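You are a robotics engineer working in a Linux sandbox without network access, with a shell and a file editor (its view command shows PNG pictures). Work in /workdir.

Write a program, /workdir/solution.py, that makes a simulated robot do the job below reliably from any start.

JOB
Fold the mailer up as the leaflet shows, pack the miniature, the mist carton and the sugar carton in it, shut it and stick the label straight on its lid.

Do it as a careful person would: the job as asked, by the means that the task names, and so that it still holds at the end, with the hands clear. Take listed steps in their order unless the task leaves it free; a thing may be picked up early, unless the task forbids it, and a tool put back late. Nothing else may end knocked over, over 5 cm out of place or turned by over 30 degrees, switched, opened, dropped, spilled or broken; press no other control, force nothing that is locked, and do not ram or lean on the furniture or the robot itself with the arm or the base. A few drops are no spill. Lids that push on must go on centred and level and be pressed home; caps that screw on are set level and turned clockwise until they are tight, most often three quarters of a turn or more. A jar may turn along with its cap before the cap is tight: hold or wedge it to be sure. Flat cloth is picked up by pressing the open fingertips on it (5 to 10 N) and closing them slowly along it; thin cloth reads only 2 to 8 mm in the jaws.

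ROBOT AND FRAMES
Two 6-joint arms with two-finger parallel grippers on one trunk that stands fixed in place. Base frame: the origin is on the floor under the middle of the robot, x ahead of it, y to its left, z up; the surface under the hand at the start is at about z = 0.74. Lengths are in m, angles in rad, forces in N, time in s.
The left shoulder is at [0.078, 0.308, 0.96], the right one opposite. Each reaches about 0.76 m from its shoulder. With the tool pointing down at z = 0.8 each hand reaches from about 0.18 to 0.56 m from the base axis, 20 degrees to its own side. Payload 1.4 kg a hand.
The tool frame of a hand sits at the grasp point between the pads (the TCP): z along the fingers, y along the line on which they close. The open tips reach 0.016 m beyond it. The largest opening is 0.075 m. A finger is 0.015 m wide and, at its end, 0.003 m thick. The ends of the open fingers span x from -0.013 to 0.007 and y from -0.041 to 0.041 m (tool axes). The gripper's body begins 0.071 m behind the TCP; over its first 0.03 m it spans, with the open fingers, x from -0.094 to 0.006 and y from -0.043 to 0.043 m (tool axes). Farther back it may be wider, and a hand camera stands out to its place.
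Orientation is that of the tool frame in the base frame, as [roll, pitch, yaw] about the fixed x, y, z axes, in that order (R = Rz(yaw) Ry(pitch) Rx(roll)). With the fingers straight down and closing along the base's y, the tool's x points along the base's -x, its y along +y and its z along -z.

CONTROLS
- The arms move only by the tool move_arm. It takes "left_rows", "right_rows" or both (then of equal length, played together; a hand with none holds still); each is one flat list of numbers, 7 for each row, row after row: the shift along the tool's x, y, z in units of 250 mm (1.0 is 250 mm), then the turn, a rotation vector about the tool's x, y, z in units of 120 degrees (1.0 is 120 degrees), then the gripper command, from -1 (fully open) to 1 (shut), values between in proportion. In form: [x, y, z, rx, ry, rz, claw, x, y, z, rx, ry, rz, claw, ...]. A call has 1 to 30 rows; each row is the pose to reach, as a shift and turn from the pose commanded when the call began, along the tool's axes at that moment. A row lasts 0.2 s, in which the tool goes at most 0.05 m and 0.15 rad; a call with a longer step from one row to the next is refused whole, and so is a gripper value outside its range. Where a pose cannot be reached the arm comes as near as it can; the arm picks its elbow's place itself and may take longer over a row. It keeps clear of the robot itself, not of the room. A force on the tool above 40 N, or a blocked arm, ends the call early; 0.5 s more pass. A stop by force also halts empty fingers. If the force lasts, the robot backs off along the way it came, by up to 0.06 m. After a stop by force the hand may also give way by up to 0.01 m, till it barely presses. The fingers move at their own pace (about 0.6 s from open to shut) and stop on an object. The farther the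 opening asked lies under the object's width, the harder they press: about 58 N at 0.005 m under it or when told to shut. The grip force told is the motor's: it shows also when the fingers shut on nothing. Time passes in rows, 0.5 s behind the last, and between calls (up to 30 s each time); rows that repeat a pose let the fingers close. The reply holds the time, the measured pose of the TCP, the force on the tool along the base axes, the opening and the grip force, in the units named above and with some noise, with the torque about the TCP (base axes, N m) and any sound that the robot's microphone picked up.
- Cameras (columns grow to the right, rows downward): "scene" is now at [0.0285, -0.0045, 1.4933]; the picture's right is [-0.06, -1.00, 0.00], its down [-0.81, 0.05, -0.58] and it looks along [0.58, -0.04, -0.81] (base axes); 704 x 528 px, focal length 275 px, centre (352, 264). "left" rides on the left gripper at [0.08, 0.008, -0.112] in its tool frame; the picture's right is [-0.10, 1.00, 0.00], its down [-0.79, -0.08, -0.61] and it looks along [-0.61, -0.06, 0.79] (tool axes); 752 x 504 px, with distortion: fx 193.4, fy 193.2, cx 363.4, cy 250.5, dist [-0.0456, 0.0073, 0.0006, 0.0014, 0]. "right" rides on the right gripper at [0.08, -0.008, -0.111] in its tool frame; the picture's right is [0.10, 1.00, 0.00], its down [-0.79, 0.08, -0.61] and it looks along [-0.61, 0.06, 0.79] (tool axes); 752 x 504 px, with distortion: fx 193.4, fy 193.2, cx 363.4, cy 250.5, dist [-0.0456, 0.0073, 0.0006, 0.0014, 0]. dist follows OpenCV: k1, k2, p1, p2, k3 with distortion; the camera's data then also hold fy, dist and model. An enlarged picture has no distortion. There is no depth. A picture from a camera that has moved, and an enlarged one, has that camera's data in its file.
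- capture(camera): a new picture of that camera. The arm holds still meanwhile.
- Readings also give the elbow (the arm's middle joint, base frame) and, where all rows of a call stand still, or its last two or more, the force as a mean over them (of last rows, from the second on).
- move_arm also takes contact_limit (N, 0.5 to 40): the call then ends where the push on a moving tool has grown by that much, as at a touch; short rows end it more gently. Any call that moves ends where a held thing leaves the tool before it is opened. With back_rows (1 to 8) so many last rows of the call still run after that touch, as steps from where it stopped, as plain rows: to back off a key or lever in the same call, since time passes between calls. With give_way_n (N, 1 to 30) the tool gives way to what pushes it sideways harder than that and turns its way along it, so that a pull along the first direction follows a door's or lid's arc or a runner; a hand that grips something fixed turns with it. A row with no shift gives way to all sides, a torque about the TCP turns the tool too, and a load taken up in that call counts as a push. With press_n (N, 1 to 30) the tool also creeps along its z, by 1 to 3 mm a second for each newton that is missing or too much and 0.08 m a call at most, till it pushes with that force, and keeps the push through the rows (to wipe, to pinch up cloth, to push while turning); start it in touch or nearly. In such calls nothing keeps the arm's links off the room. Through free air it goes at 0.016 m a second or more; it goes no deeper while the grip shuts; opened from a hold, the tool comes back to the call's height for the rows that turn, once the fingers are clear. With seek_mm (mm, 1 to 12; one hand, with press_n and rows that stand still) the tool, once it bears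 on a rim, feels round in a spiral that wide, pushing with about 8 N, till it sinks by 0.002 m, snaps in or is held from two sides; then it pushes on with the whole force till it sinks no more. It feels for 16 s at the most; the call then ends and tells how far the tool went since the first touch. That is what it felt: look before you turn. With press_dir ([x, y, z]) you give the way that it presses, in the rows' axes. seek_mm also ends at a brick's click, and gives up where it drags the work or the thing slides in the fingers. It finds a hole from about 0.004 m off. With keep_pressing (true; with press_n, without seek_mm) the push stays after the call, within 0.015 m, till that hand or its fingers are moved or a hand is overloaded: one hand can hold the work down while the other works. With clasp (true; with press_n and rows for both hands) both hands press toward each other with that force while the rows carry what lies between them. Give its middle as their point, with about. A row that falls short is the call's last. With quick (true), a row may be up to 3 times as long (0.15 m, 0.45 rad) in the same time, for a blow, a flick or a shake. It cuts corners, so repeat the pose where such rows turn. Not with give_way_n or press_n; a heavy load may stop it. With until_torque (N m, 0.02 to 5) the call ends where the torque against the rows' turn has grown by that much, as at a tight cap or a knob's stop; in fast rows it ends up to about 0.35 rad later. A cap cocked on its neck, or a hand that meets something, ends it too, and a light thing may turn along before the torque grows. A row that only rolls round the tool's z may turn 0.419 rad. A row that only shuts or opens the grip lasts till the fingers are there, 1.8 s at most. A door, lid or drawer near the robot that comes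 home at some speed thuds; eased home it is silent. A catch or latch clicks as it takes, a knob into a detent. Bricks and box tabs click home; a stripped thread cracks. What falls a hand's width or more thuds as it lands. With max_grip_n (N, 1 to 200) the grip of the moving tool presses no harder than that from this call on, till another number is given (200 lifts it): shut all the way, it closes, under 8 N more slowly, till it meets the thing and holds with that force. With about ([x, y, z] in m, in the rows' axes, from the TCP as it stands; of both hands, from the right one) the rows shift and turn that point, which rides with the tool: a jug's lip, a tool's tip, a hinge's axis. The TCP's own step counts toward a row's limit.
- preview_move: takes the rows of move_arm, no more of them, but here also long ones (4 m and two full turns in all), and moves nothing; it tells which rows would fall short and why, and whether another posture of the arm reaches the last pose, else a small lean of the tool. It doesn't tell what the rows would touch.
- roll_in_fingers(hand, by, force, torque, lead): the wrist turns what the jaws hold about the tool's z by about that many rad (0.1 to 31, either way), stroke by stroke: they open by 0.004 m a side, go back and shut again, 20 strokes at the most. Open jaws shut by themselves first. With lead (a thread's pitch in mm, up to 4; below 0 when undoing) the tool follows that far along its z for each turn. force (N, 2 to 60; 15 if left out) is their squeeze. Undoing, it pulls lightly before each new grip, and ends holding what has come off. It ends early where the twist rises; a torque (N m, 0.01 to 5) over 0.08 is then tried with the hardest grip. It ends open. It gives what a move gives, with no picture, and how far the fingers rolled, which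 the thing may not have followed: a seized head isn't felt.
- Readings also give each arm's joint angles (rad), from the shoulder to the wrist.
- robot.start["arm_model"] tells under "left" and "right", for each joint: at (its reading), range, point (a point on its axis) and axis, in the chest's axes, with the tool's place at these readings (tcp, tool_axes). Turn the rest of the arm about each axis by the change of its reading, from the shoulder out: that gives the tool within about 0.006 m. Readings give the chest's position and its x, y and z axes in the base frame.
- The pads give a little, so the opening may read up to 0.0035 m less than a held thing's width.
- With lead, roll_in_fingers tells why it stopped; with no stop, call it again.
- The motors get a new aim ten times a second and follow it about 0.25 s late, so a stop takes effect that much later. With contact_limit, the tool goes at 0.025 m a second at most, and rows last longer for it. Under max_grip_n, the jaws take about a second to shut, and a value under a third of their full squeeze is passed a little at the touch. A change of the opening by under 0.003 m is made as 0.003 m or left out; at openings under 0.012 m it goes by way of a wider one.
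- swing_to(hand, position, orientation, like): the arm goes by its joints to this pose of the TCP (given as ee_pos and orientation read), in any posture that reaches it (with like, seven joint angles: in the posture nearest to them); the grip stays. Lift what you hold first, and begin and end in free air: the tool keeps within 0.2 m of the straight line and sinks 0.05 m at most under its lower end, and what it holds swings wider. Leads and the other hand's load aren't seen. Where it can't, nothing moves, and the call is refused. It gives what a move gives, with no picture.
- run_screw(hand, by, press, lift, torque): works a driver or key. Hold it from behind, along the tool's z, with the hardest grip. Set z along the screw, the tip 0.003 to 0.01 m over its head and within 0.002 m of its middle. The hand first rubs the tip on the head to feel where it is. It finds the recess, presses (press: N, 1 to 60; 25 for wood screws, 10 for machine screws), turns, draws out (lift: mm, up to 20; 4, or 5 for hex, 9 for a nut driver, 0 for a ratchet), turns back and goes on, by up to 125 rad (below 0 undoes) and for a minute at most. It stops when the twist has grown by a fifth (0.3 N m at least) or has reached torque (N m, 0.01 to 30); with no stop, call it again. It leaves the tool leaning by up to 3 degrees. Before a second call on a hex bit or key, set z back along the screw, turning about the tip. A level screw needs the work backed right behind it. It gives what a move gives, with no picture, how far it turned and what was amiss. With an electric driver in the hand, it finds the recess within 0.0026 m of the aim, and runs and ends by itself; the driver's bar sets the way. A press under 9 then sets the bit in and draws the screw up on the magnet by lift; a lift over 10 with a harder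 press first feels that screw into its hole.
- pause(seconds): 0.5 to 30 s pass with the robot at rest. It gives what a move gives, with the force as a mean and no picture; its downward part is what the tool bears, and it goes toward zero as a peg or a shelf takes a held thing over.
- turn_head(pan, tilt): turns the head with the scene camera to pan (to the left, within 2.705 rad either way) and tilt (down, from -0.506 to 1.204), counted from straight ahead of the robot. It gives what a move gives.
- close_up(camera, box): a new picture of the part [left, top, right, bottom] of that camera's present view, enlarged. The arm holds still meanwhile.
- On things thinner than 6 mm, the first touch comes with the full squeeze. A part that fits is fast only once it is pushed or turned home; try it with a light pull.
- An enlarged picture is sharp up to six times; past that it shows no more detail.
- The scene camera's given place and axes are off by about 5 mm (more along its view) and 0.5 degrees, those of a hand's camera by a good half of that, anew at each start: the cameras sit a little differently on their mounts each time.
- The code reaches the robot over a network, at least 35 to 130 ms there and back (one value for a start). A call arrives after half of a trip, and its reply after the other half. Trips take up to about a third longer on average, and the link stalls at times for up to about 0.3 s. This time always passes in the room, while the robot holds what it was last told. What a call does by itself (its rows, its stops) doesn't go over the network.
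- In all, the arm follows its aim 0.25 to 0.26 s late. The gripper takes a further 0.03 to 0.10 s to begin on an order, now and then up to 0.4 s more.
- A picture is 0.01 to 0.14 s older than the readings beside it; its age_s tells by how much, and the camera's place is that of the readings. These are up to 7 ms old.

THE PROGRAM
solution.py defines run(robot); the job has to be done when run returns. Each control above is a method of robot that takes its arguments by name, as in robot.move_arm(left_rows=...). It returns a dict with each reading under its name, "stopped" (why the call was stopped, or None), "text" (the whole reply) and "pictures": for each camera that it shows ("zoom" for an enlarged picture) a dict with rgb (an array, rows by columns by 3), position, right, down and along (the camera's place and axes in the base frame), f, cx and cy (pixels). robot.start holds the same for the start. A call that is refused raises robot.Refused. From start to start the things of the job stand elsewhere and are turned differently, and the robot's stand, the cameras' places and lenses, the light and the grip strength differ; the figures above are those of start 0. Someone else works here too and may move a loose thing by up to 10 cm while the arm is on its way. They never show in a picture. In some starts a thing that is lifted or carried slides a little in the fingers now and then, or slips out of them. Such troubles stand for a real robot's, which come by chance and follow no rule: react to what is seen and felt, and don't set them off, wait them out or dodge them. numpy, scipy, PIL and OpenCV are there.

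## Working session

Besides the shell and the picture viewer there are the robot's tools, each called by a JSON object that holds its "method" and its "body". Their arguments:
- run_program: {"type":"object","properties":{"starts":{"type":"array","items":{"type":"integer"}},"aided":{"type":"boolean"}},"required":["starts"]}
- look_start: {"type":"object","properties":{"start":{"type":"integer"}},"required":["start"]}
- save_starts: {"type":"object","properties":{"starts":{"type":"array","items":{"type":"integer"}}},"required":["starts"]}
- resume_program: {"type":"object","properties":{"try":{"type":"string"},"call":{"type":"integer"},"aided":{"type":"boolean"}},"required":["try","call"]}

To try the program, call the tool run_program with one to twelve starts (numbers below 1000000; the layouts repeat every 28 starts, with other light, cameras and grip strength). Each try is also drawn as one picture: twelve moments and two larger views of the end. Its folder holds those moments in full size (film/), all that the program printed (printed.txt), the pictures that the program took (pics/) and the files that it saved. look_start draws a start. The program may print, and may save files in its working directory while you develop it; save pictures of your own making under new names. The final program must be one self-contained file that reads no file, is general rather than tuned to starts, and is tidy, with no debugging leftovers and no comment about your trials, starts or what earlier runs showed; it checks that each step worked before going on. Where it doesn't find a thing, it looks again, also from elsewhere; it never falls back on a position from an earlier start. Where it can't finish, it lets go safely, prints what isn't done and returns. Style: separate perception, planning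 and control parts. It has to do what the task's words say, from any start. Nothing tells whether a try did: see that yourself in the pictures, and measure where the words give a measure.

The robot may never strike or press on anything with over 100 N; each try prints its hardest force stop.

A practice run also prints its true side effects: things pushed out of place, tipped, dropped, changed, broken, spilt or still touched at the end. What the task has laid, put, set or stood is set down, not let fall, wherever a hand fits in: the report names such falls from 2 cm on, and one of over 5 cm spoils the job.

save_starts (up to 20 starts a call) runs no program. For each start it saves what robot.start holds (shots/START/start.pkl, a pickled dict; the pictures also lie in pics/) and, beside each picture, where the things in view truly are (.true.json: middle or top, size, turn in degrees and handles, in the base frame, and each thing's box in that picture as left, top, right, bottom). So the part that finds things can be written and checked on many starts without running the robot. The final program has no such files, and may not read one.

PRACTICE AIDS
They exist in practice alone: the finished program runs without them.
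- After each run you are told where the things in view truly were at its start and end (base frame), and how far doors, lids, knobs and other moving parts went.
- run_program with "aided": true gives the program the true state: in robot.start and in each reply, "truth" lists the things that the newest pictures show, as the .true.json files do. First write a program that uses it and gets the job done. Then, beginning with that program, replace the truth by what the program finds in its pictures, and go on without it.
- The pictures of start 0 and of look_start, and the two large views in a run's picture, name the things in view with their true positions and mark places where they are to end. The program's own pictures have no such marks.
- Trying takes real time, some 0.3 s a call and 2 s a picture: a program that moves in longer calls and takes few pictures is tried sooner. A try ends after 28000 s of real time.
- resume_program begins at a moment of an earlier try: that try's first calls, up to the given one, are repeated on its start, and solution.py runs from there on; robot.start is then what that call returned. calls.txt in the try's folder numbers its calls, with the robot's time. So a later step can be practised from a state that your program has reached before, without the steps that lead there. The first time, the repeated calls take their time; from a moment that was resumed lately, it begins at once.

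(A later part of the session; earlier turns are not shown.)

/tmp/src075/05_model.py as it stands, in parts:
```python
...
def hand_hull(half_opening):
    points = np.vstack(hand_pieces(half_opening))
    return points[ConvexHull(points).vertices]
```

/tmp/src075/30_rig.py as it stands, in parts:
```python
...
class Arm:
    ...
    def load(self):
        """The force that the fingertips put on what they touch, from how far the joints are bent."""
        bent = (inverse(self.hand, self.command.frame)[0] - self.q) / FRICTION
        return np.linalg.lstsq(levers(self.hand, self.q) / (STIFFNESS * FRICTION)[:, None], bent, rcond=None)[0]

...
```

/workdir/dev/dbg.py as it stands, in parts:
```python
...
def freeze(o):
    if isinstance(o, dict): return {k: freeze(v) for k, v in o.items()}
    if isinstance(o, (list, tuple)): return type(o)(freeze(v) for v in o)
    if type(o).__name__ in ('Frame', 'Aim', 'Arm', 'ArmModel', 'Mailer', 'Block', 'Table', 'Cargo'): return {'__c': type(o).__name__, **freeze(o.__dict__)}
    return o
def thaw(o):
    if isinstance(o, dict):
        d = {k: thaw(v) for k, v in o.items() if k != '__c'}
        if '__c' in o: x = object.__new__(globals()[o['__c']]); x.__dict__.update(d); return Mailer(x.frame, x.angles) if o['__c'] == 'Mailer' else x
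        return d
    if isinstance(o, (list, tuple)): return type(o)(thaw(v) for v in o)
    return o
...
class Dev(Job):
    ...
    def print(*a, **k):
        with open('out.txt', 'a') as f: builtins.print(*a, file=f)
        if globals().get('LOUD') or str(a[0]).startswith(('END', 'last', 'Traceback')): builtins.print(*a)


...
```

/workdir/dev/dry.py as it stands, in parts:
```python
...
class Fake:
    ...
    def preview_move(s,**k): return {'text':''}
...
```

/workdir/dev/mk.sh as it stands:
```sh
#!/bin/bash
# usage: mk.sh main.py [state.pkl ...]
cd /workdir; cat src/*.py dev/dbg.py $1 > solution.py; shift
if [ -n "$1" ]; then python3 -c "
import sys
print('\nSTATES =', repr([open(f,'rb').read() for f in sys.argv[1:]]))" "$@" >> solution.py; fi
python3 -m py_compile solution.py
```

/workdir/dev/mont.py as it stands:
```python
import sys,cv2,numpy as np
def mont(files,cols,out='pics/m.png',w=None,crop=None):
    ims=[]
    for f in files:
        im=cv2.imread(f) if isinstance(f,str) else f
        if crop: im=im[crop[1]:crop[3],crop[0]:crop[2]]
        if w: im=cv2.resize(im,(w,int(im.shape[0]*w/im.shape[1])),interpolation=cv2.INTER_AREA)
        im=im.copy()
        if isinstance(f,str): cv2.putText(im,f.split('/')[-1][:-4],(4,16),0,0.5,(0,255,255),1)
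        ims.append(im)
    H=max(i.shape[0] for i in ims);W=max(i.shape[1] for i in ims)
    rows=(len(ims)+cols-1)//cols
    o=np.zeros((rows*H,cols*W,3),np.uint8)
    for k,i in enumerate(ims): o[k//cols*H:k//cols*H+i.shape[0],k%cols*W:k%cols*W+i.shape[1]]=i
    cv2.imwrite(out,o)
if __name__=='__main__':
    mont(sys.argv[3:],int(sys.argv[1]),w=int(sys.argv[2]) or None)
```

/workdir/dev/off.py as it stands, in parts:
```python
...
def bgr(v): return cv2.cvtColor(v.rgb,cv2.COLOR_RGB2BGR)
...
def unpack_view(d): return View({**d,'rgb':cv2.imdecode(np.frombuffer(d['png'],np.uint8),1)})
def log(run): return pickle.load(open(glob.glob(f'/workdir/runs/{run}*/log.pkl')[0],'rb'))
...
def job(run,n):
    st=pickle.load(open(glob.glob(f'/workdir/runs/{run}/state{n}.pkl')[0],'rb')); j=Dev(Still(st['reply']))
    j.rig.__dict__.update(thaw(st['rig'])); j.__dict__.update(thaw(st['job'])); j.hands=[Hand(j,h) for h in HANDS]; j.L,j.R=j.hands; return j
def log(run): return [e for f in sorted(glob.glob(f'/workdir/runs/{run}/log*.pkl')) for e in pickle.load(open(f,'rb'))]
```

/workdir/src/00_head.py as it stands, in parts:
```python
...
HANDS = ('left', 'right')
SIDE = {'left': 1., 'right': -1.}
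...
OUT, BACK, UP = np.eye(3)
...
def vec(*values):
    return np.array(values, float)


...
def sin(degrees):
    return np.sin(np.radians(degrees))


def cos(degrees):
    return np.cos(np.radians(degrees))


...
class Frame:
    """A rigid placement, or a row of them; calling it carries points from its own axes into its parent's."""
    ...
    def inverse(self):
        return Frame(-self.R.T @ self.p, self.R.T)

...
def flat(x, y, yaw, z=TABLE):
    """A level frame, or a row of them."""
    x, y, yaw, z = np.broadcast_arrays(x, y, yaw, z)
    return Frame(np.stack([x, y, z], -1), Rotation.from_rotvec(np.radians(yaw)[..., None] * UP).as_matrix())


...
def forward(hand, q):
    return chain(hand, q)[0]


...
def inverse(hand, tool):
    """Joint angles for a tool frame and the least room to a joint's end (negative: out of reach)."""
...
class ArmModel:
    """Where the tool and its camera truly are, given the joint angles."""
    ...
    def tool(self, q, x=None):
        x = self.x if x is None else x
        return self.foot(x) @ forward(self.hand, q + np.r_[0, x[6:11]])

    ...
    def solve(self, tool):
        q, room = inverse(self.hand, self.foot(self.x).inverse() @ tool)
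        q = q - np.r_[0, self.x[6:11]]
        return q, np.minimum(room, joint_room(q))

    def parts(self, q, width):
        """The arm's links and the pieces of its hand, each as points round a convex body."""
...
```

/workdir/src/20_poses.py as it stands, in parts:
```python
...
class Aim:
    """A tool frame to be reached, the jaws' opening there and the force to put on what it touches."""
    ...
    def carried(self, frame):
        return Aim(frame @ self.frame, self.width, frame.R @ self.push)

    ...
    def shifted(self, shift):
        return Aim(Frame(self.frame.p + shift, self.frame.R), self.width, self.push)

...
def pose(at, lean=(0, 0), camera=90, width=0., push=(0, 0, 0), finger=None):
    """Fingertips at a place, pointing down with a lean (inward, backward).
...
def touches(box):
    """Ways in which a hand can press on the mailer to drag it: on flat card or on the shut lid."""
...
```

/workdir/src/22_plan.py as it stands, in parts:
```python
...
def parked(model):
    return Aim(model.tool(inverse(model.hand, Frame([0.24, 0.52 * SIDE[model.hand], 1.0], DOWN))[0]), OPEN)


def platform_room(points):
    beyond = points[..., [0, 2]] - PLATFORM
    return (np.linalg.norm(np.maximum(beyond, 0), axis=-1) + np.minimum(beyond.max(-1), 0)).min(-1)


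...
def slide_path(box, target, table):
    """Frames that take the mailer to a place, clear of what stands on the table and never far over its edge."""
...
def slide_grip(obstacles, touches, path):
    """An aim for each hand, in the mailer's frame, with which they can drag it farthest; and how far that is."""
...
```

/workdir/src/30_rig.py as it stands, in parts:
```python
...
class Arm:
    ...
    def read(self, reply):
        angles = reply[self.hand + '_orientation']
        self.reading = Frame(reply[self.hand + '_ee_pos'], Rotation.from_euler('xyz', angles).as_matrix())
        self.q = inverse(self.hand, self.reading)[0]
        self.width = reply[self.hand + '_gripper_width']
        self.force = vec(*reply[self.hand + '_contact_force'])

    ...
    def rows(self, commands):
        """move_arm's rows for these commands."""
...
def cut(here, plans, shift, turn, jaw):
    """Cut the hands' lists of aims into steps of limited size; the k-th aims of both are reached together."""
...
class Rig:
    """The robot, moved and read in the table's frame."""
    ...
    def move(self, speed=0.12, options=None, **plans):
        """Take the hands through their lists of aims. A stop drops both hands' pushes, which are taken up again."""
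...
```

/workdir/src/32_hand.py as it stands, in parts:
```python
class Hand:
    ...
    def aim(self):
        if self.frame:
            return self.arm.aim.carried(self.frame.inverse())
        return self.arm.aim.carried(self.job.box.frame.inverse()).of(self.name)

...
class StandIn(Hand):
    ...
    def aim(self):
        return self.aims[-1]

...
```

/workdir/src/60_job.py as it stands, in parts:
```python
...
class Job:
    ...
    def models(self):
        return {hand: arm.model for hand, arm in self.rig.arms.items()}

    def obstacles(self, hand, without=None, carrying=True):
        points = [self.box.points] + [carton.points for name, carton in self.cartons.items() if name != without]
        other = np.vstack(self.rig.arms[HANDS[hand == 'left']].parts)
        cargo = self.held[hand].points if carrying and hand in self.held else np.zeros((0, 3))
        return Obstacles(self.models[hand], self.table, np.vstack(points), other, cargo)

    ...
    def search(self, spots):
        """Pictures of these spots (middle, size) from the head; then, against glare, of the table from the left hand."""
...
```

```bash
cd /workdir; head -50 runs/083_start151/out.txt | cut -c1-150; grep -c slid runs/083_start151/out.txt
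```

```text
#32 calibrated left [0.6, 0.3, 0.3, 0.3, 0.3, 0.5, 0.5]
#60 calibrated right [0.8, 0.4, 0.4, 0.5, 0.4, 0.4, 0.5, 0.3]
== 0 the left back ear state63 t=75
#63 places 390,-60,-80:0.0 415,-60,-90:0.0 415,-60,-90:0.0 403,-120,-80:0.0 403,-120,-80:0.0 403,-120,-80:0.1 403,80,-80:0.0 403,80,-80:0.0 403,80,-80
#67 take mist carton lean 0 [-1.  1.  0.]
#91 aside mist carton [0.275 0.37  0.74 ] 120
moving the mailer: right hand would fall short: row 2, 3, 4, 5, 6, 7, 8, 9, 10, 11, 12, 13, 14, 15, 16, 17, 18, 19, 20, 21, 22, 23, 24, 25, 26, 27, 28
moving the mailer: right hand would fall short: row 2, 3, 4, 5, 6, 7, 8, 9, 10, 11, 12, 13, 14, 15, 16, 17, 18, 19, 20, 21, 22, 23, 24, 25, 26, 27, 28
moving the mailer: right hand would fall short: row 2, 3, 4, 5, 6, 7, 8, 9, 10, 11, 12, 13, 14, 15, 16, 17, 18, 19, 20, 21, 22, 23, 24, 25, 26, 27, 28
moving the mailer: right hand would fall short: row 2, 3, 4, 5, 6, 7, 8, 9, 10, 11, 12, 13, 14, 15, 16, 17, 18, 19, 20, 21, 22, 23, 24, 25, 26, 27, 28
moving the mailer: right hand would fall short: row 2, 3, 4, 5, 6, 7, 8, 9, 10, 11, 12, 13, 14, 15, 16, 17, 18, 19, 20, 21, 22, 23, 24, 25, 26, 27, 28
moving the mailer: right hand would fall short: row 2, 3, 4, 5, 6, 7, 8, 9, 10, 11, 12, 13, 14, 15, 16, 17, 18, 19, 20, 21, 22, 23, 24, 25, 26, 27, 28
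moving the mailer: right hand would fall short: row 2, 3, 4, 5, 6, 7, 8, 9, 10, 11, 12, 13, 14, 15, 16, 17, 18, 19, 20, 21, 22, 23, 24, 25, 26, 27, 28
moving the mailer: right hand would fall short: row 2, 3, 4, 5, 6, 7, 8, 9, 10, 11, 12, 13, 14, 15, 16, 17, 18, 19, 20, 21, 22, 23, 24, 25, 26, 27, 28
moving the mailer: right hand would fall short: row 2, 3, 4, 5, 6, 7, 8, 9, 10, 11, 12, 13, 14, 15, 16, 17, 18, 19, 20, 21, 22, 23, 24, 25, 26, 27, 28
moving the mailer: right hand would fall short: row 2, 3, 4, 5, 6, 7, 8, 9, 10, 11, 12, 13, 14, 15, 16, 17, 18, 19, 20, 21, 22, 23, 24, 25, 26, 27, 28
the left back ear: the mailer cannot be brought to its place
 395 obs beL~8
== 0 the left back ear state395 t=498
#395 places 390,-60,-80:0.0 415,-60,-90:0.0 415,-60,-90:0.0 403,-120,-80:0.0 403,-120,-80:0.0 403,-120,-80:0.1 403,80,-80:0.0 403,80,-80:0.0 403,80,-8
moving the mailer: right hand would fall short: row 2, 3, 4, 5, 6, 7, 8, 9, 10, 11, 12, 13, 14, 15, 16, 17, 18, 19, 20, 21, 22, 23, 24, 25, 26, 27, 28
moving the mailer: right hand would fall short: row 2, 3, 4, 5, 6, 7, 8, 9, 10, 11, 12, 13, 14, 15, 16, 17, 18, 19, 20, 21, 22, 23, 24, 25, 26, 27, 28
moving the mailer: right hand would fall short: row 2, 3, 4, 5, 6, 7, 8, 9, 10, 11, 12, 13, 14, 15, 16, 17, 18, 19, 20, 21, 22, 23, 24, 25, 26, 27, 28
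moving the mailer: right hand would fall short: row 2, 3, 4, 5, 6, 7, 8, 9, 10, 11, 12, 13, 14, 15, 16, 17, 18, 19, 20, 21, 22, 23, 24, 25, 26, 27, 28
moving the mailer: right hand would fall short: row 2, 3, 4, 5, 6, 7, 8, 9, 10, 11, 12, 13, 14, 15, 16, 17, 18, 19, 20, 21, 22, 23, 24, 25, 26, 27, 28
moving the mailer: right hand would fall short: row 2, 3, 4, 5, 6, 7, 8, 9, 10, 11, 12, 13, 14, 15, 16, 17, 18, 19, 20, 21, 22, 23, 24, 25, 26, 27, 28
moving the mailer: right hand would fall short: row 2, 3, 4, 5, 6, 7, 8, 9, 10, 11, 12, 13, 14, 15, 16, 17, 18, 19, 20, 21, 22, 23, 24, 25, 26, 27, 28
moving the mailer: right hand would fall short: row 2, 3, 4, 5, 6, 7, 8, 9, 10, 11, 12, 13, 14, 15, 16, 17, 18, 19, 20, 21, 22, 23, 24, 25, 26, 27, 28
moving the mailer: right hand would fall short: row 2, 3, 4, 5, 6, 7, 8, 9, 10, 11, 12, 13, 14, 15, 16, 17, 18, 19, 20, 21, 22, 23, 24, 25, 26, 27, 28
moving the mailer: right hand would fall short: row 2, 3, 4, 5, 6, 7, 8, 9, 10, 11, 12, 13, 14, 15, 16, 17, 18, 19, 20, 21, 22, 23, 24, 25, 26, 27, 28
the left back ear: the mailer cannot be brought to its place
 699 obs beL~8
== 0 the left back ear state699 t=896
#699 places 390,-60,-80:0.0 415,-60,-90:0.0 415,-60,-90:0.0 403,-120,-80:0.0 403,-120,-80:0.0 403,-120,-80:0.1 403,80,-80:0.0 403,80,-80:0.0 403,80,-8
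moving the mailer: right hand would fall short: row 2, 3, 4, 5, 6, 7, 8, 9, 10, 11, 12, 13, 14, 15, 16, 17, 18, 19, 20, 21, 22, 23, 24, 25, 26, 27, 28
moving the mailer: right hand would fall short: row 2, 3, 4, 5, 6, 7, 8, 9, 10, 11, 12, 13, 14, 15, 16, 17, 18, 19, 20, 21, 22, 23, 24, 25, 26, 27, 28
moving the mailer: right hand would fall short: row 2, 3, 4, 5, 6, 7, 8, 9, 10, 11, 12, 13, 14, 15, 16, 17, 18, 19, 20, 21, 22, 23, 24, 25, 26, 27, 28
moving the mailer: right hand would fall short: row 2, 3, 4, 5, 6, 7, 8, 9, 10, 11, 12, 13, 14, 15, 16, 17, 18, 19, 20, 21, 22, 23, 24, 25, 26, 27, 28
moving the mailer: right hand would fall short: row 2, 3, 4, 5, 6, 7, 8, 9, 10, 11, 12, 13, 14, 15, 16, 17, 18, 19, 20, 21, 22, 23, 24, 25, 26, 27, 28
moving the mailer: left hand would fall short: row 22 (row 22: the arm would meet the robot's body; short by 0.023 m and 0.052 rad; no clear posture r
moving the mailer: right hand would fall short: row 2, 3, 4, 5, 6, 7, 8, 9, 10, 11, 12, 13, 14, 15, 16, 17, 18, 19, 20, 21, 22, 23, 24, 25, 26, 27, 28
moving the mailer: left hand would fall short: row 22 (row 22: the arm would meet the robot's body; short by 0.023 m and 0.052 rad; no clear posture r
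moving the mailer: right hand would fall short: row 2, 3, 4, 5, 6, 7, 8, 9, 10, 11, 12, 13, 14, 15, 16, 17, 18, 19, 20, 21, 22, 23, 24, 25, 26, 27, 28
moving the mailer: left hand would fall short: row 22 (row 22: the arm would meet the robot's body; short by 0.023 m and 0.052 rad; no clear posture r
the left back ear: the mailer cannot be brought to its place
 937 obs beL~8
== 0 the left back ear state937 t=1202
#937 places 390,-60,-80:0.0 415,-60,-90:0.0 415,-60,-90:0.0 403,-120,-80:0.0 403,-120,-80:0.0 403,-120,-80:0.1 403,80,-80:0.0 403,80,-80:0.0 403,80,-8
moving the mailer: left hand would fall short: row 22 (row 22: the arm would meet the robot's body; short by 0.023 m and 0.052 rad; no clear posture r
moving the mailer: left hand would fall short: row 22 (row 22: the arm would meet the robot's body; short by 0.023 m and 0.052 rad; no clear posture r
0
```

```bash
cd /workdir; sed -n 7p runs/083_start151/out.txt | sed 's/[0-9]*, //g' | cut -c1-500; sed -n '92,125p' runs/083_start151/calls.txt | awk '{printf "%s:%s:%s ", $1,$2,substr($4,1,4)}'; echo; cat src/22_plan.py
```

```text
moving the mailer: right hand would fall short: row 30 (row 2: the arm would meet the robot's body; short by 0.007 m and 0.035 rad; no clear posture reaches the last pose from here; it does with the tool turned by [-0.0.0.0] rad about the base axes)
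92:103.4:prev 93:107.8:move 94:108.0:clos 95:108.3:prev 96:115.4:move 97:115.6:prev 98:117.4:move 99:117.5:clos 100:117.8:prev 101:119.9:move 102:120.1:prev 103:120.2:prev 104:121.1:move 105:121.2:prev 106:122.2:move 107:122.4:prev 108:124.4:move 109:124.5:prev 110:125.5:move 111:125.7:prev 112:127.8:move 113:127.9:clos 114:128.2:clos 115:128.4:prev 116:132.9:move 117:133.0:clos 118:133.3:prev 119:139.9:move 120:140.0:prev 121:141.9:move 122:143.0:prev 123:147.5:move 124:147.7:clos 125:148.0:prev 


# ----------------------------------------------------------------------------------------------
# Planning: routes for the hands, places for the mailer and the cartons
# ----------------------------------------------------------------------------------------------

PLATFORM = vec(0.15, 0.865)   # the front face and the top of what the arms stand on
WEIGHT, DRAG = 10., 4.6        # the push of a hand that drags the mailer: down and along, N
PLACES = flat(*np.array(list(product(np.arange(0.34, 0.49, 0.0125), np.arange(-0.16, 0.17, 0.02), range(-130, -55, 10)))).T)


def parked(model):
    return Aim(model.tool(inverse(model.hand, Frame([0.24, 0.52 * SIDE[model.hand], 1.0], DOWN))[0]), OPEN)


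def platform_room(points):
    beyond = points[..., [0, 2]] - PLATFORM
    return (np.linalg.norm(np.maximum(beyond, 0), axis=-1) + np.minimum(beyond.max(-1), 0)).min(-1)


def ease(model, aim, frames, table):
    """How much room an arm has for an aim given in these frames: 1 is plenty, 0 is none."""
    hull = hand_hull(round(aim.width * 500))
    rooms = [model.solve(frames @ aim.frame)[1] / 0.15]
    if table:
        rooms.append((table.clearance((frames @ aim.frame)(hull)).min(-1) - 0.006) / 0.025)
    told = aim.frame
    if aim.push.any():
        usual = flat(0.41, 0., -90.) if frames.p.ndim > 1 else frames
        q = inverse(model.hand, usual @ aim.frame)[0]
        told = usual.inverse() @ forward(model.hand, q + levers(model.hand, q) @ usual.R @ aim.push / STIFFNESS)
        rooms.append(model.solve(frames @ told)[1] / 0.1)
    margin = 0.008 + 0.0006 * np.linalg.norm(aim.push)
    rooms.append((platform_room((model.foot(model.x).inverse() @ frames @ told)(hull)) - margin) / 0.025)
    return np.minimum(np.min(rooms, 0), 1.)


def thinned(aims):
    """Those of the aims that differ enough from each other."""
    kept, marks = [], np.zeros((0, 12))
    for aim in aims:
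        mark = np.r_[aim.frame(0.1 * np.eye(3)).ravel(), 0.003 * aim.push]
        if np.all(np.abs(marks - mark).max(1) > 0.012):
            kept, marks = kept + [aim], np.vstack([marks, mark])
    return kept


class Demands:
    """The room that a step takes: the hands' aims and the mailer's shape, in the mailer's frame."""

    def __init__(self, aims, shape, models, table):
        self.aims, self.shape, self.models, self.table = {hand: thinned(aims[hand]) for hand in HANDS}, shape, models, table
        self.corners = shape.corners
        low = [aim.frame(np.vstack(hand_pieces(round(aim.width * 500)))) for hand in HANDS for aim in self.aims[hand]]
        points = np.vstack([shape.points, *low])
        self.footprint = np.unique(np.round(points[points[:, 2] < 0.034] * (100, 100, 0)), axis=0) / 100
        self.costs = self.cost(PLACES)

    def cost(self, frames):
        least = np.minimum(self.table.clearance(frames(self.corners)).min(1) / 0.02,
                           self.table.inside(frames(self.shape.outline('floor'))).min(1) / 0.025)
        least = np.minimum(least, 1.)
        for hand in HANDS:
            for aim in self.aims[hand]:
                left = least > -0.5
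                if left.any():
                    least[left] = np.minimum(least[left], ease(self.models[hand], aim, frames[left], self.table))
        askew = ((frames.p[:, 0] - 0.41) / 0.15) ** 2 + ((frames.p[:, 0] - 0.41) / 0.09) ** 6 + (wrap(frames.yaw + 90) / 70) ** 2
        return 6 * (1 - np.maximum(least, -0.5)) ** 3 + 20 * (least < 0) + askew


def plan_places(here, demands, reluctance):
    """A place for the mailer for each of the coming steps: with room to work, and few moves between them."""
    spots = Frame(np.vstack([PLACES.p, [here.p]]), np.concatenate([PLACES.R, [here.R]]))
    ahead = [np.zeros(len(spots.p))]
    for step in demands[::-1]:
        ahead.insert(0, np.r_[step.costs, step.cost(spots[-1:])] + np.minimum(ahead[0], ahead[0].min() + 1.2))
    places = [here]
    for costs in ahead[:-1]:
        way = np.linalg.norm(spots.p - places[-1].p, axis=1) + np.abs(wrap(spots.yaw - places[-1].yaw)) / 400
        places.append(spots[np.argmin(costs + (way > 1e-6) * (reluctance if len(places) == 1 else 1.) + 2 * way)])
    return places[1:]


def slide_path(box, target, table):
    """Frames that take the mailer to a place, clear of what stands on the table and never far over its edge."""
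    points = Mailer(Frame(), box.angles).points[::4]
    middle, turn = points.mean(0) * (1, 1, 0), wrap(target.yaw - box.frame.yaw)
    first, last = box.frame(middle), target(middle)
    share = np.linspace(0, 1, 4 + int(abs(turn) / 6 + np.linalg.norm(last - first) / 0.02))
    best = (-np.inf, None)
    for bow in [np.zeros(3), *lattice((-0.1, -0.12, 0), (0.1, 0.12, 0), 0.025)]:
        for angle in [turn] + [turn - 360 * np.sign(turn)] * int(abs(turn) > 120):
            x, y, _ = (first + share[:, None] * (last - first) + np.minimum(4 * np.minimum(share, 1 - share), 1)[:, None] * bow).T
            path = flat(x, y, box.frame.yaw + share * angle) @ Frame(-middle)
            room = np.minimum(table.clearance(path(points)).min(1), np.minimum(x - table.front, x - 0.25) - 0.04)
            score = np.mean(np.minimum(room, 0.015) + 3 * np.minimum(room, 0)) - 0.02 * np.linalg.norm(bow) - abs(angle) * 1e-5
            best = max(best, (score, path), key=lambda pair: pair[0])
    return best[1]


def stroke_length(model, aim, path, table):
    """For how many frames of a path a hand can keep an aim; the fraction added tells the room that it has to spare."""
    room = np.min([ease(model, aim, path, table), ease(model, aim.shifted(0.025 * UP), path, table),
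                   table.inside(path(aim.tips[None]))[:, 0] / 0.04], 0)
    count = np.argmin(np.r_[room > np.clip(room[0] - 0.1, 0.25, 0.55), False])
    return count + 0.45 * room[:max(count, 1)].min()


def slide_grip(obstacles, touches, path):
    """An aim for each hand, in the mailer's frame, with which they can drag it farthest; and how far that is."""
    options, models = {hand: [] for hand in HANDS}, {hand: obstacles[hand].model for hand in HANDS}
    for hand in HANDS:
        for aim in (touch.of(hand) for touch in touches):
            length = stroke_length(models[hand], aim, path, obstacles[hand].table)
            if length >= 2 and obstacles[hand].clearance(aim.carried(path[0]).shifted(0.02 * UP)) > 0.011:
                options[hand].append((length, aim))

    def merit(pair):
        (a, left), (b, right) = pair
        return min(int(a), int(b)) + 6 * (min(a % 1, 0.3) + min(b % 1, 0.3)) + 4 * min(np.linalg.norm(left.tips - right.tips), 0.3)

    for (a, left), (b, right) in sorted(product(*options.values()), key=merit, reverse=True):
        grip, count = {'left': left, 'right': right}, min(int(a), int(b))
        if np.linalg.norm(left.tips - right.tips) > 0.13:
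            bodies = ([np.vstack(models[hand].parts(models[hand].solve(path[k] @ aim.frame)[0], aim.width))
                       for hand, aim in grip.items()] for k in (0, count // 2, count - 1))
            if all(cKDTree(one).query(two, distance_upper_bound=0.1)[0].min() > 0.05 for one, two in bodies):
                return grip, count
    raise Trouble('the hands cannot get at the mailer to move it')


class Obstacles:
    """What one arm, with what it carries, has to keep clear of."""

    def __init__(self, model, table, points, other_arm, cargo=np.zeros((0, 3))):
        self.model, self.table, self.cargo = model, table, cargo
        self.things, self.other_arm = cKDTree(points), cKDTree(other_arm)

    def clearance(self, aim):
        q, room = self.model.solve(aim.frame)
        body = np.vstack([*self.model.parts(q, aim.width)[1:], aim.frame(self.cargo)])
        return min(self.things.query(body, distance_upper_bound=0.03)[0].min() - 0.002, self.table.clearance(body).min(),
                   self.other_arm.query(body, distance_upper_bound=0.06)[0].min() - 0.02, body[:, 2].min() - TABLE,
                   platform_room(body) - 0.005, 20 * room)

    def raised(self, aim, way, height):
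        """The straight way out of an aim till the fingertips are that high, as far as the arm reaches."""
        line = [aim]
        for distance in steps(0, max(0., TABLE + height - aim.tips[2]) / max(way[2], 0.5), 0.025):
            if self.model.solve(aim.shifted(distance * way).frame)[1] < 0.04:
                break
            line.append(aim.shifted(distance * way))
        return line

    def swing(self, first, last):
        """The way between two aims on which the joints turn evenly."""
        a, b = (self.model.solve(aim.frame)[0] for aim in (first, last))
        return [Aim(self.model.tool(a + s * (b - a)), first.width + s * (last.width - first.width))
                for s in steps(0, 1, 0.085 / max(np.abs(b - a).max(), 0.085))]

    def route(self, start, target):
        """Aims that lead from one to another without a touch."""
        ends = [(aim.tips, self.clearance(aim)) for aim in (start, target)]

        def spare(aim):
            return self.clearance(aim) - min(0.022, *(room + 0.25 * np.linalg.norm(aim.tips - tips) - 0.004 for tips, room in ends))

        best = (-0.014, None)
        detours = [[]] + [[Aim(Frame([x, y * SIDE[self.model.hand], z], DOWN), start.width)]
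                          for x, y, z in ((0.3, 0.3, 0.93), (0.27, 0.2, 0.97), (0.24, 0.5, 0.97))]
        for detour, height, upright in product(detours, (0, 0.05, 0.09, 0.13, 0.18, 0.24), (True, False)):
            out, into = (self.raised(aim, UP if upright else -aim.frame.R[:, 2], height) for aim in (start, target))
            stops = [out[-1], *detour, into[-1]]
            path = out[1:] + sum(map(self.swing, stops, stops[1:]), []) + into[-2::-1]
            worst = 0.
            for aim in path:
                worst = min(worst, spare(aim))
                if worst <= best[0]:
                    break
            if worst == 0:
                return path
            best = max(best, (worst, path), key=lambda pair: pair[0])
        if best[1] is None:
            if globals().get('WHY'): WHY(self, start, target)  # DEV
            raise Trouble(f'the {self.model.hand} hand finds no free way')
        return best[1]


def jaw_room(size):
    return min(75., 1000 * size[1] + 24)


def choose_grasp(obstacles, carton, leans=(0, 10, 20, 30, 38)):
    """The carton's frame, turned the way the hand takes it, and the hand's lean; or None."""
    best = (0., None)
    for lean, flip in product(leans, (0, 180)):
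        frame = carton.frame @ Frame(R=rz(flip))
        aims = [round_carton(carton.size, lean, jaw_room(carton.size), up) for up in (0, 45)]
        room = min(ease(obstacles.model, aim, frame, obstacles.table) for aim in aims)
        if room > 0.42:
            room = min(room, 0.6, obstacles.clearance(aims[0].carried(frame)) / 0.006)
            best = max(best, (room - lean / 300, (frame, lean)), key=lambda pair: pair[0])
    return best[1]


def choose_drag(obstacles, carton):
    """A touch on a carton that cannot be taken where it lies, and the shift after which it can; or None."""
    table, model = obstacles.table, obstacles.model
    top = 1000 * carton.frame(carton.size * UP)
    ways = [pose(top, (lean * cos(side), lean * sin(side)), camera) for lean, side, camera in product((15, 35), *[range(0, 360, 45)] * 2)]
    touch = max(ways, key=lambda aim: min(ease(model, aim.shifted(up * UP), Frame(), table) for up in (0, 0.025)))
    gap = min(0.006, obstacles.things.query(carton.points)[0].min() - 0.001)
    for length, heading in product((0.04, 0.07, 0.1, 0.15), range(0, 360, 20)):
        shift = length * vec(cos(heading), sin(heading), 0)
        swept = np.vstack([carton.points + s * shift for s in steps(0, 1.1, 0.2)])
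        if min(obstacles.things.query(swept)[0].min() - gap, table.clearance(swept).min(), table.inside(carton.frame.p + shift) - 0.03) > 0:
            if all(choose_grasp(obstacles, Block(Frame(s * shift) @ carton.frame, carton.size)) for s in (0.7, 1)):
                return touch, shift
    return None


def within_reach(obstacles, carton):
    return bool(choose_grasp(obstacles, carton) or choose_drag(obstacles, carton))


def free_spot(obstacles, carton, lean, busy):
    """Where a carton, held with that lean, can be set down away from the busy part of the table; or None."""
    table, model = obstacles.table, obstacles.model
    spots = flat(*np.array(list(product(np.arange(0.2, 0.6, 0.015), np.arange(0.1, 0.66, 0.015), range(0, 360, 30)))).T)
    outline = lattice(carton.size * (-0.5, -0.5, 0), carton.size * (0.5, 0.5, 0), 0.025)
    spots = spots[np.minimum(table.inside(spots(outline)) - 0.008, table.clearance(spots(outline)) - 0.03).min(1) > 0]
    for aim in (round_carton(carton.size, angle, jaw_room(carton.size), up) for angle in {0, lean} for up in (0, 45)):
        spots = spots[ease(model, aim, spots, table) > 0.6]
    apart = cKDTree(busy[:, :2]).query(spots(outline)[..., :2], distance_upper_bound=0.045)[0].min(1)
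    way = np.linalg.norm(spots.p - carton.frame.p, axis=1) + np.abs(wrap(spots.yaw - carton.frame.yaw)) / 2000
    for k in np.argsort(0.04 * way - np.minimum(apart, 0.04))[:40]:
        if apart[k] > 0.02 and obstacles.clearance(round_carton(carton.size, lean, jaw_room(carton.size)).carried(spots[k])) > 0.004:
            return spots[k]
    return None
```

```bash
cd /workdir; grep "fall short" runs/083_start151/out.txt | sed 's/row [0-9, ]*(/(/' | sort | uniq -c | sort -rn | head -4 | cut -c1-300; cat > /tmp/t2.py <<'E'
exec(open('/workdir/dev/off.py').read())
j=job('083_start151',395)
L=log('083_start151')
for e in L:
    if e['n'] in (99,100):
        arms=thaw(e['arms']); box=thaw(e['seen']); j.box=box
        cv2.imwrite('/workdir/pics/m.png',bgr(unpack_view(e['view'])))
        for h,a in arms.items(): print(e['n'],h,a.q.round(2),a.aim.tips,[round(float(platform_room(p)),3) for p in a.parts], a.model.x.round(3)[:6])
path=slide_path(j.box,flat(0.39,-0.06,-80),j.table)
grip,count=slide_grip({h:j.obstacles(h) for h in HANDS},touches(j.box),path); print(count,len(path.p))
for h,t in grip.items():
    print(h,t.tips,t.frame.R[:,2])
    for k in range(0,count,2):
        a=t.carried(path[k]); q=j.models[h].solve(a.frame)[0]
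        print('  ',k,a.tips,q.round(2),[round(float(platform_room(p)),3) for p in j.models[h].parts(q,0)], round(float(platform_room(forward(h,q)(hand_hull(0)))),3))
E
python3 /tmp/t2.py; sed -n '/^def hand_pieces/,/^class ArmModel/p' src/05_model.py; sed -n '/    def parts/,/^$/p' src/05_model.py
```

```text
     10 moving the mailer: right hand would fall short: (row 2: the arm would meet the robot's body; short by 0.006 m and 0.017 rad; no clear posture reaches the last pose from here; it does with the tool turned by [-0.122, 0.227, 0.0] rad about the base axes)
      6 moving the mailer: left hand would fall short: (row 22: the arm would meet the robot's body; short by 0.023 m and 0.052 rad; no clear posture reaches the last pose from here; it does with the tool turned by [-0.087, 0.524, -0.017] rad about the base axes)
      5 moving the mailer: left hand would fall short: (row 23: the arm would meet the robot's body; short by 0.022 m and 0.052 rad; no clear posture reaches the last pose from here; it does with the tool turned by [-0.087, 0.524, -0.017] rad about the base axes)
      4 moving the mailer: right hand would fall short: (row 2: the arm would meet the robot's body; short by 0.008 m and 0.035 rad; no clear posture reaches the last pose from here; it does with the tool turned by [-0.122, 0.227, 0.0] rad about the base axes)
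99 left [ 0.79  0.42  2.17  0.51  1.54 -0.58] [0.2777 0.1285 0.763 ] [0.052, 0.179, 0.133, 0.133, 0.123, 0.102, 0.082, 0.107, 0.079, 0.109] [ 0.009  0.003 -0.003  0.    -0.018  0.005]
99 right [ 0.69  0.28  2.41  0.49  1.59 -1.91] [ 0.2889 -0.1616  0.763 ] [0.055, 0.156, 0.104, 0.104, 0.043, 0.054, 0.035, 0.072, 0.176, 0.126] [-0.005  0.001 -0.001 -0.009 -0.017  0.005]
17 33
left [0.11  0.165 0.003] [-0. -0. -1.]
   0 [0.2773 0.1294 0.743 ] [ 0.79  0.49  2.17  0.44  1.55 -0.58] [0.052, 0.165, 0.123, 0.123, 0.126, 0.105, 0.084, 0.108, 0.079, 0.105] 0.077
   2 [0.3086 0.1198 0.743 ] [ 0.76  0.56  2.05  0.49  1.55 -0.76] [0.052, 0.183, 0.145, 0.145, 0.158, 0.136, 0.115, 0.132, 0.125, 0.146] 0.112
   4 [0.3403 0.1067 0.743 ] [ 0.74  0.63  1.92  0.55  1.55 -0.93] [0.052, 0.203, 0.168, 0.168, 0.183, 0.161, 0.14, 0.157, 0.169, 0.182] 0.134
   6 [0.3718 0.0899 0.743 ] [ 0.72  0.71  1.76  0.62  1.55 -1.1 ] [0.052, 0.219, 0.192, 0.192, 0.2, 0.178, 0.159, 0.183, 0.21, 0.211] 0.153
   8 [0.4025 0.0697 0.743 ] [ 0.72  0.81  1.58  0.7   1.55 -1.25] [0.052, 0.23, 0.215, 0.215, 0.216, 0.196, 0.178, 0.208, 0.251, 0.24] 0.172
   10 [0.4319 0.058  0.743 ] [ 0.7   0.89  1.43  0.78  1.55 -1.42] [0.052, 0.235, 0.237, 0.237, 0.233, 0.214, 0.197, 0.231, 0.291, 0.268] 0.192
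   12 [0.4596 0.0432 0.743 ] [ 0.69  0.98  1.26  0.86  1.55 -1.58] [0.052, 0.231, 0.259, 0.259, 0.248, 0.231, 0.217, 0.252, 0.328, 0.295] 0.212
   14 [0.4851 0.0256 0.743 ] [ 0.68  1.09  1.04  0.97  1.55 -1.74] [0.052, 0.217, 0.279, 0.279, 0.263, 0.248, 0.237, 0.273, 0.363, 0.319] 0.231
   16 [0.508  0.0055 0.743 ] [ 0.68  1.23  0.76  1.11  1.55 -1.89] [0.052, 0.196, 0.298, 0.298, 0.277, 0.264, 0.256, 0.292, 0.395, 0.342] 0.25
right [-0.13   0.     0.003] [-0.  0. -1.]
   0 [ 0.2889 -0.1616  0.743 ] [ 0.68  0.35  2.43  0.4   1.59 -1.92] [0.055, 0.141, 0.094, 0.094, 0.044, 0.056, 0.036, 0.072, 0.177, 0.123] 0.038
   2 [ 0.2765 -0.1696  0.743 ] [ 0.7   0.33  2.46  0.39  1.59 -1.75] [0.055, 0.136, 0.087, 0.087, 0.038, 0.052, 0.027, 0.063, 0.156, 0.112] 0.029
   4 [ 0.2652 -0.1747  0.743 ] [ 0.71  0.31  2.49  0.38  1.59 -1.59] [0.055, 0.133, 0.082, 0.082, 0.035, 0.051, 0.021, 0.057, 0.136, 0.101] 0.023
   6 [ 0.2554 -0.1771  0.743 ] [ 0.73  0.31  2.5   0.38  1.59 -1.42] [0.055, 0.13, 0.078, 0.078, 0.035, 0.054, 0.019, 0.053, 0.116, 0.093] 0.021
   8 [ 0.2474 -0.1769  0.743 ] [ 0.75  0.31  2.49  0.38  1.59 -1.25] [0.055, 0.129, 0.076, 0.076, 0.038, 0.059, 0.021, 0.052, 0.098, 0.086] 0.022
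   10 [ 0.2417 -0.1625  0.743 ] [ 0.79  0.34  2.44  0.4   1.59 -1.06] [0.055, 0.129, 0.077, 0.077, 0.046, 0.067, 0.026, 0.052, 0.082, 0.082] 0.028
   12 [ 0.2386 -0.1464  0.743 ] [ 0.83  0.38  2.38  0.42  1.59 -0.87] [0.054, 0.131, 0.079, 0.079, 0.056, 0.078, 0.036, 0.054, 0.069, 0.081] 0.037
   14 [ 0.2382 -0.1287  0.743 ] [ 0.86  0.42  2.3   0.45  1.59 -0.69] [0.054, 0.135, 0.085, 0.085, 0.066, 0.088, 0.045, 0.06, 0.058, 0.079] 0.049
   16 [ 0.2407 -0.1101  0.743 ] [ 0.87  0.47  2.21  0.49  1.59 -0.53] [0.054, 0.14, 0.092, 0.092, 0.068, 0.09, 0.047, 0.07, 0.045, 0.071] 0.051
def hand_pieces(half_opening):
    """Points on the fingers, the body, the motor, the camera and its stalk in the tool's frame (opening in mm)."""
    finger = []
    for up in np.r_[0:0.03:0.005, 0.03:0.087:0.008]:
        a, b, thick = (np.interp(up, FINGER[:, 0], FINGER[:, k]) for k in (1, 2, 3))
        finger += [(x, half_opening / 1000 + t, TIP - up) for x in np.linspace(a, b, 2 + int((b - a) / 0.014)) for t in (0, thick)]
    motor = [(-0.044 + 0.03 * cos(a), 0.03 * sin(a), z) for a in range(0, 360, 45) for z in np.arange(-0.2, -0.095, 0.02)]
    return [np.array(finger), finger * vec(1, -1, 1), lattice(mm(-94, -43, -100), mm(6, 43, -71), 0.018), np.array(motor),
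            lattice(mm(62, -26, -140), mm(104, 26, -100), 0.02), lattice(mm(-15, -8, -140), mm(75, 8, -125), 0.02)]


@lru_cache(maxsize=None)
def hand_hull(half_opening):
    points = np.vstack(hand_pieces(half_opening))
    return points[ConvexHull(points).vertices]
```

View /workdir/pics/m.png

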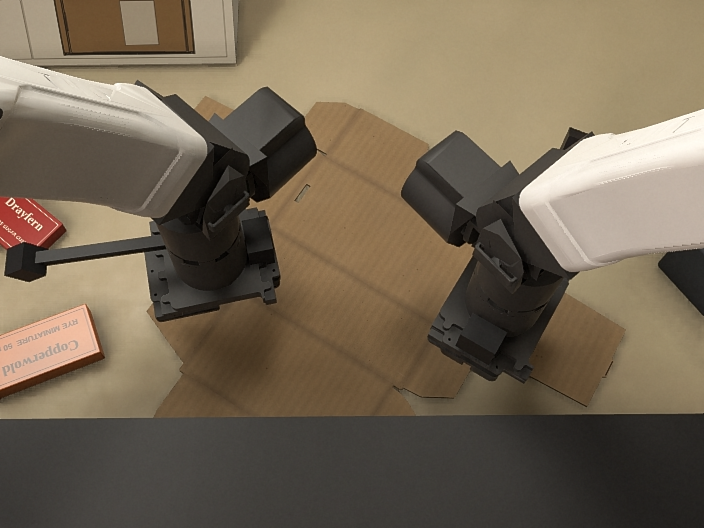

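```bash
cd /workdir; cat > /tmp/t2.py <<'E'
exec(open('/workdir/dev/off.py').read())
j=job('083_start151',937)
path=slide_path(j.box,flat(0.39,-0.06,-80),j.table)
grip,count=slide_grip({h:j.obstacles(h) for h in HANDS},touches(j.box),path); print(count,len(path.p))
for h,t in grip.items():
    print(h,t.tips,t.frame.R[:,2])
a=grip['left'].carried(path[0]).shifted(0.02*UP)
route=j.obstacles('left').route(j.rig.arms['left'].aim.eased,a)
P=cut({'left':j.rig.arms['left'].aim},{'left':route},0.04,0.12,0.026)['left']
for k,a in enumerate(P):
    if 17<=k<=30 and k%2:
        q=j.models['left'].solve(a.frame)[0]; parts=j.models['left'].parts(q,a.width)
        print(k+1,a.tips,q.round(2),[round(float(platform_room(p)),3) for p in parts[3:]], 'cam',parts[-2].mean(0))
print(j.table.front)
E
python3 /tmp/t2.py; grep -n "def parts" -A16 src/*.py | cut -d- -f3- | cut -c1-170; grep -n "def solve" -A16 src/*.py | cut -d- -f3-| cut -c1-170
```

```text
18 32
left [0.    0.17  0.003] [-0. -0. -1.]
right [0.13  0.    0.003] [ 0.2906  0.2906 -0.9117]
18 [0.306  0.1064 0.8022] [ 0.75  0.46  1.91  0.73  1.55 -0.39] [0.188, 0.16, 0.128, 0.117, 0.156, 0.103, 0.141] cam [0.2702 0.1806 0.9385]
20 [0.2669 0.0699 0.7824] [ 0.92  0.5   1.94  0.66  1.55 -0.35] [0.141, 0.118, 0.091, 0.074, 0.108, 0.068, 0.104] cam [0.2406 0.1483 0.9186]
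22 [0.2217 0.042  0.763 ] [ 1.09  0.53  1.98  0.58  1.55 -0.31] [0.089, 0.071, 0.049, 0.028, 0.053, 0.029, 0.063] cam [0.2055 0.1234 0.899 ]
0.1950000000000001
src/00_head.py:225:    def parts(self, q, width):
        """The arm's links and the pieces of its hand, each as points round a convex body."""
        tool, joints, axes = chain(self.hand, q + np.r_[0, self.x[6:11]])
        ends = [*joints[1:5], joints[4] + SIDE[self.hand] * 0.085 * axes[4]]
        links = [(np.linspace(a, b, 8)[:, None] + radius * BALL).reshape(-1, 3)
                 for a, b, radius in zip(ends, ends[1:], (0.04, 0.033, 0.03, 0.03))]
        foot = self.foot(self.x)
        return [foot(link) for link in links] + [foot(tool(piece)) for piece in hand_pieces(round(width * 500))]

src/30_rig.py:51:    def parts(self):
        return self.model.parts(self.true_q, self.width)

    def refit(self, sights):
        fit_arm(self.model, sights)
        self.aim = Aim(self.model.tool(self.goal), self.aim.width)

    def shift(self, height):
        self.model.x = self.model.x + height * np.eye(len(self.model.x))[2]
        self.aim = self.aim.shifted(height * UP)

    def advance(self, aim):
        """Carry the plan on to an aim; gives what the motors have to be told for it."""
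        goal, _ = self.model.solve(aim.frame)
        joints = chain(self.hand, goal)[1]
        friction = FRICTION + vec(0, 0.019, 0, 0, 0, 0) * (np.linalg.norm(joints[4] - joints[0]) - 0.35)
        limit = np.maximum(friction, np.abs(self.lead) - np.abs(goal - self.goal))
src/00_head.py:220:    def solve(self, tool):
        q, room = inverse(self.hand, self.foot(self.x).inverse() @ tool)
        q = q - np.r_[0, self.x[6:11]]
        return q, np.minimum(room, joint_room(q))

    def parts(self, q, width):
        """The arm's links and the pieces of its hand, each as points round a convex body."""
        tool, joints, axes = chain(self.hand, q + np.r_[0, self.x[6:11]])
        ends = [*joints[1:5], joints[4] + SIDE[self.hand] * 0.085 * axes[4]]
        links = [(np.linspace(a, b, 8)[:, None] + radius * BALL).reshape(-1, 3)
                 for a, b, radius in zip(ends, ends[1:], (0.04, 0.033, 0.03, 0.03))]
        foot = self.foot(self.x)
        return [foot(link) for link in links] + [foot(tool(piece)) for piece in hand_pieces(round(width * 500))]
```

```bash
cd /workdir; cat > dev/k1.py <<'E'

def run(robot):
    rig = Rig(robot); rng = np.random.default_rng(1); out = []
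    rig.move(0.2, **{h: [parked(a.model)] for h, a in rig.arms.items()})
    while len(out) < 500:
        h = HANDS[len(out) % 2]; arm = rig.arms[h]; m = arm.model
        lean, side = rng.choice([0, 15, 25, 40, 55]), rng.uniform(0, 360)
        R = pose((0, 0, 0), (lean * cos(side), lean * sin(side)), rng.uniform(0, 360)).frame.R
        y, z = SIDE[h] * rng.uniform(-0.12, 0.42), rng.choice([0.76, 0.78, 0.82, 0.87])
        line = [Frame([x, y, z], R) for x in np.arange(0.45, 0.08, -0.005)]
        ok = [m.solve(f)[1] > 0.05 for f in line]
        front = [np.vstack(m.parts(m.solve(f)[0], 0)[2:])[:, 0].min() for f in line]
        ks = [k for k in range(len(line)) if ok[k] and front[k] > 0.21]
        if not ks: continue
        k0 = k1 = ks[-1]
        while k1 + 1 < len(line) and ok[k1 + 1] and front[k1] > 0.04: k1 += 1
        if front[k1] > 0.14: continue
        q0 = m.solve(line[k0])[0]
        aims = [Aim(m.tool(arm.q + s * (q0 - arm.q)), 0) for s in np.linspace(0, 1, 8)[1:]]
        aims = [Aim(Frame(a.frame.p + vec(0, 0, 0), a.frame.R), 0) for a in aims] + [Aim(line[k], 0) for k in np.linspace(k0, k1, 21).round().astype(int)[1:]]
        told = arm.command; rows = arm.rows(aims); arm.command = told
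        try: text = robot.preview_move(**{h + '_rows': rows})['text']
        except robot.Refused as e: text = 'REFUSED ' + str(e)
        out.append((h, [(a.frame.p, a.frame.R) for a in aims], text))
    pickle.dump(out, open('probe.pkl', 'wb'))
E
bash dev/mk.sh dev/k1.py
```

```text
(no output)
```

{"method": "run_program", "body": {"starts": [5], "aided": true}}

```text
start 5: the program ran to its end; ended at 72 s after 502 calls; force stops 0; side effects: none; picture: runs/084_start5/film.png
truly, at the start (base frame, m): mailer middle [0.425, -0.045, 0.741], turned -96.0 degrees; miniature middle [0.374, 0.265, 0.75], turned -5.0 degrees; mailer inside top [0.429, -0.046, 0.743], turned -96.0 degrees; mist carton middle [0.59, 0.196, 0.748], turned -11.0 degrees; sugar carton middle [0.428, 0.373, 0.748], turned 153.0 degrees; label middle [0.407, -0.37, 0.815], turned -101.0 degrees; label feeder middle [0.456, -0.38, 0.777], turned -101.0 degrees; mailer right inner wall middle [0.405, -0.244, 0.741], turned to -0.0 degrees (shut 90.0, open 0.0); mailer right wall top middle [0.409, -0.208, 0.741], turned to -0.0 degrees (shut 90.0, open 0.0); mailer right front ear middle [0.336, -0.147, 0.741], turned to -0.0 degrees (shut 90.0, open 0.0); mailer right outer wall middle [0.412, -0.172, 0.741], turned to -0.0 degrees (shut 90.0, open 0.0); mailer right back ear middle [0.492, -0.163, 0.741], turned to 0.0 degrees (shut 90.0, open 0.0)
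truly, at the end (base frame, m): mailer middle [0.425, -0.045, 0.741], turned -96.0 degrees; miniature middle [0.374, 0.265, 0.75], turned -5.0 degrees; mailer inside top [0.429, -0.046, 0.743], turned -96.0 degrees; mist carton middle [0.59, 0.196, 0.748], turned -11.0 degrees; sugar carton middle [0.428, 0.373, 0.748], turned 153.0 degrees; label middle [0.407, -0.37, 0.815], turned -101.0 degrees; label feeder middle [0.456, -0.38, 0.777], turned -101.0 degrees; mailer right inner wall middle [0.405, -0.244, 0.741], turned to -0.0 degrees (shut 90.0, open 0.0); mailer right wall top middle [0.409, -0.208, 0.741], turned to -0.0 degrees (shut 90.0, open 0.0)
truly, parts that move: mailer right inner wall turns from 90 (shut) to 0 (open) degrees: -0 at the start, -0 to -0 on the way, -0 at the end; mailer right wall top turns from 90 (shut) to 0 (open) degrees: -0 at the start, -0 to -0 on the way, -0 at the end; mailer right front ear turns from 90 (shut) to 0 (open) degrees: -0 at the start, -0 to -0 on the way, -0 at the end; mailer right outer wall turns from 90 (shut) to 0 (open) degrees: -0 at the start, -0 to -0 on the way, -0 at the end; mailer right back ear turns from 90 (shut) to 0 (open) degrees: 0 at the start, 0 to 0 on the way, 0 at the end
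```

```bash
cd /workdir; cat > /tmp/t3.py <<'E'
exec(open('/workdir/dev/off.py').read())
import collections
P=pickle.load(open('/workdir/runs/084_start5/probe.pkl','rb'))
why=collections.Counter(); D=[]
for h,fr,t in P:
    m=re.search(r'\(row (\d+): ([^;]*); short by ([\d.]+) m',t)
    why[m[2] if m else t[:60]]+=1
    if m and 'body' in m[2] and int(m[1])>8:
        k=int(m[1])-1; F=Frame(*fr[k]); F=Frame(F.p+vec(float(m[3]),0,0),F.R); M=ArmModel(h); q=inverse(h,F)[0]; M.x=M.x*0
        D.append((h,F,M.parts(q,0),float(m[3])))
print(why,len(D), np.percentile([d[3] for d in D],[0,50,100]))
pickle.dump(freeze(D),open('/tmp/D.pkl','wb'))
names='upper fore link wristmotor f1 f2 body motor cam stalk'.split()
R=np.array([[platform_room(p) for p in d[2]] for d in D]); hand=R[:,4:].min(1); arg=R[:,4:].argmin(1)+4
for a in set(arg): print(names[a],(arg==a).sum(),np.percentile(hand[arg==a],[0,10,25,50,75,90,100]).round(3))
im=np.full((600,900,3),255,np.uint8)
for d,r in zip(D,hand):
    pts=np.vstack(d[2][1:]); pts=pts[pts[:,0]<0.2]; 
    for p in pts:
        col=(0,0,255) if abs(p[1])<0.08 else (0,160,0) if abs(p[1])<0.2 else (255,0,0)
        cv2.circle(im,(int(p[0]*2000),int((1.1-p[2])*1600)),1,col,-1)
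        if p[2]>0.9: cv2.circle(im,(int(450+p[0]*2000),int(100+p[1]*SIDE[d[0]]*1000)),1,(0,0,0),-1)
cv2.line(im,(300,0),(300,600),(0,0,0)); cv2.line(im,(0,376),(400,376),(0,0,0)); cv2.line(im,(750,0),(750,600),(0,0,255)); cv2.line(im,(450,100),(900,100),(0,0,255))
cv2.imwrite('/workdir/pics/m.png',im)
E
python3 /tmp/t3.py
```

```text
Counter({"the arm would meet the robot's body": 487, 'every row is in reach': 13}) 487 [0.003 0.008 0.014]
f1 93 [-0.011  0.002  0.017  0.026  0.042  0.048  0.052]
f2 79 [-0.012  0.003  0.02   0.031  0.042  0.046  0.068]
body 131 [-0.001  0.012  0.022  0.028  0.034  0.037  0.06 ]
motor 11 [0.002 0.004 0.005 0.007 0.009 0.011 0.024]
cam 173 [-0.077 -0.013 -0.006  0.002  0.015  0.027  0.075]
```

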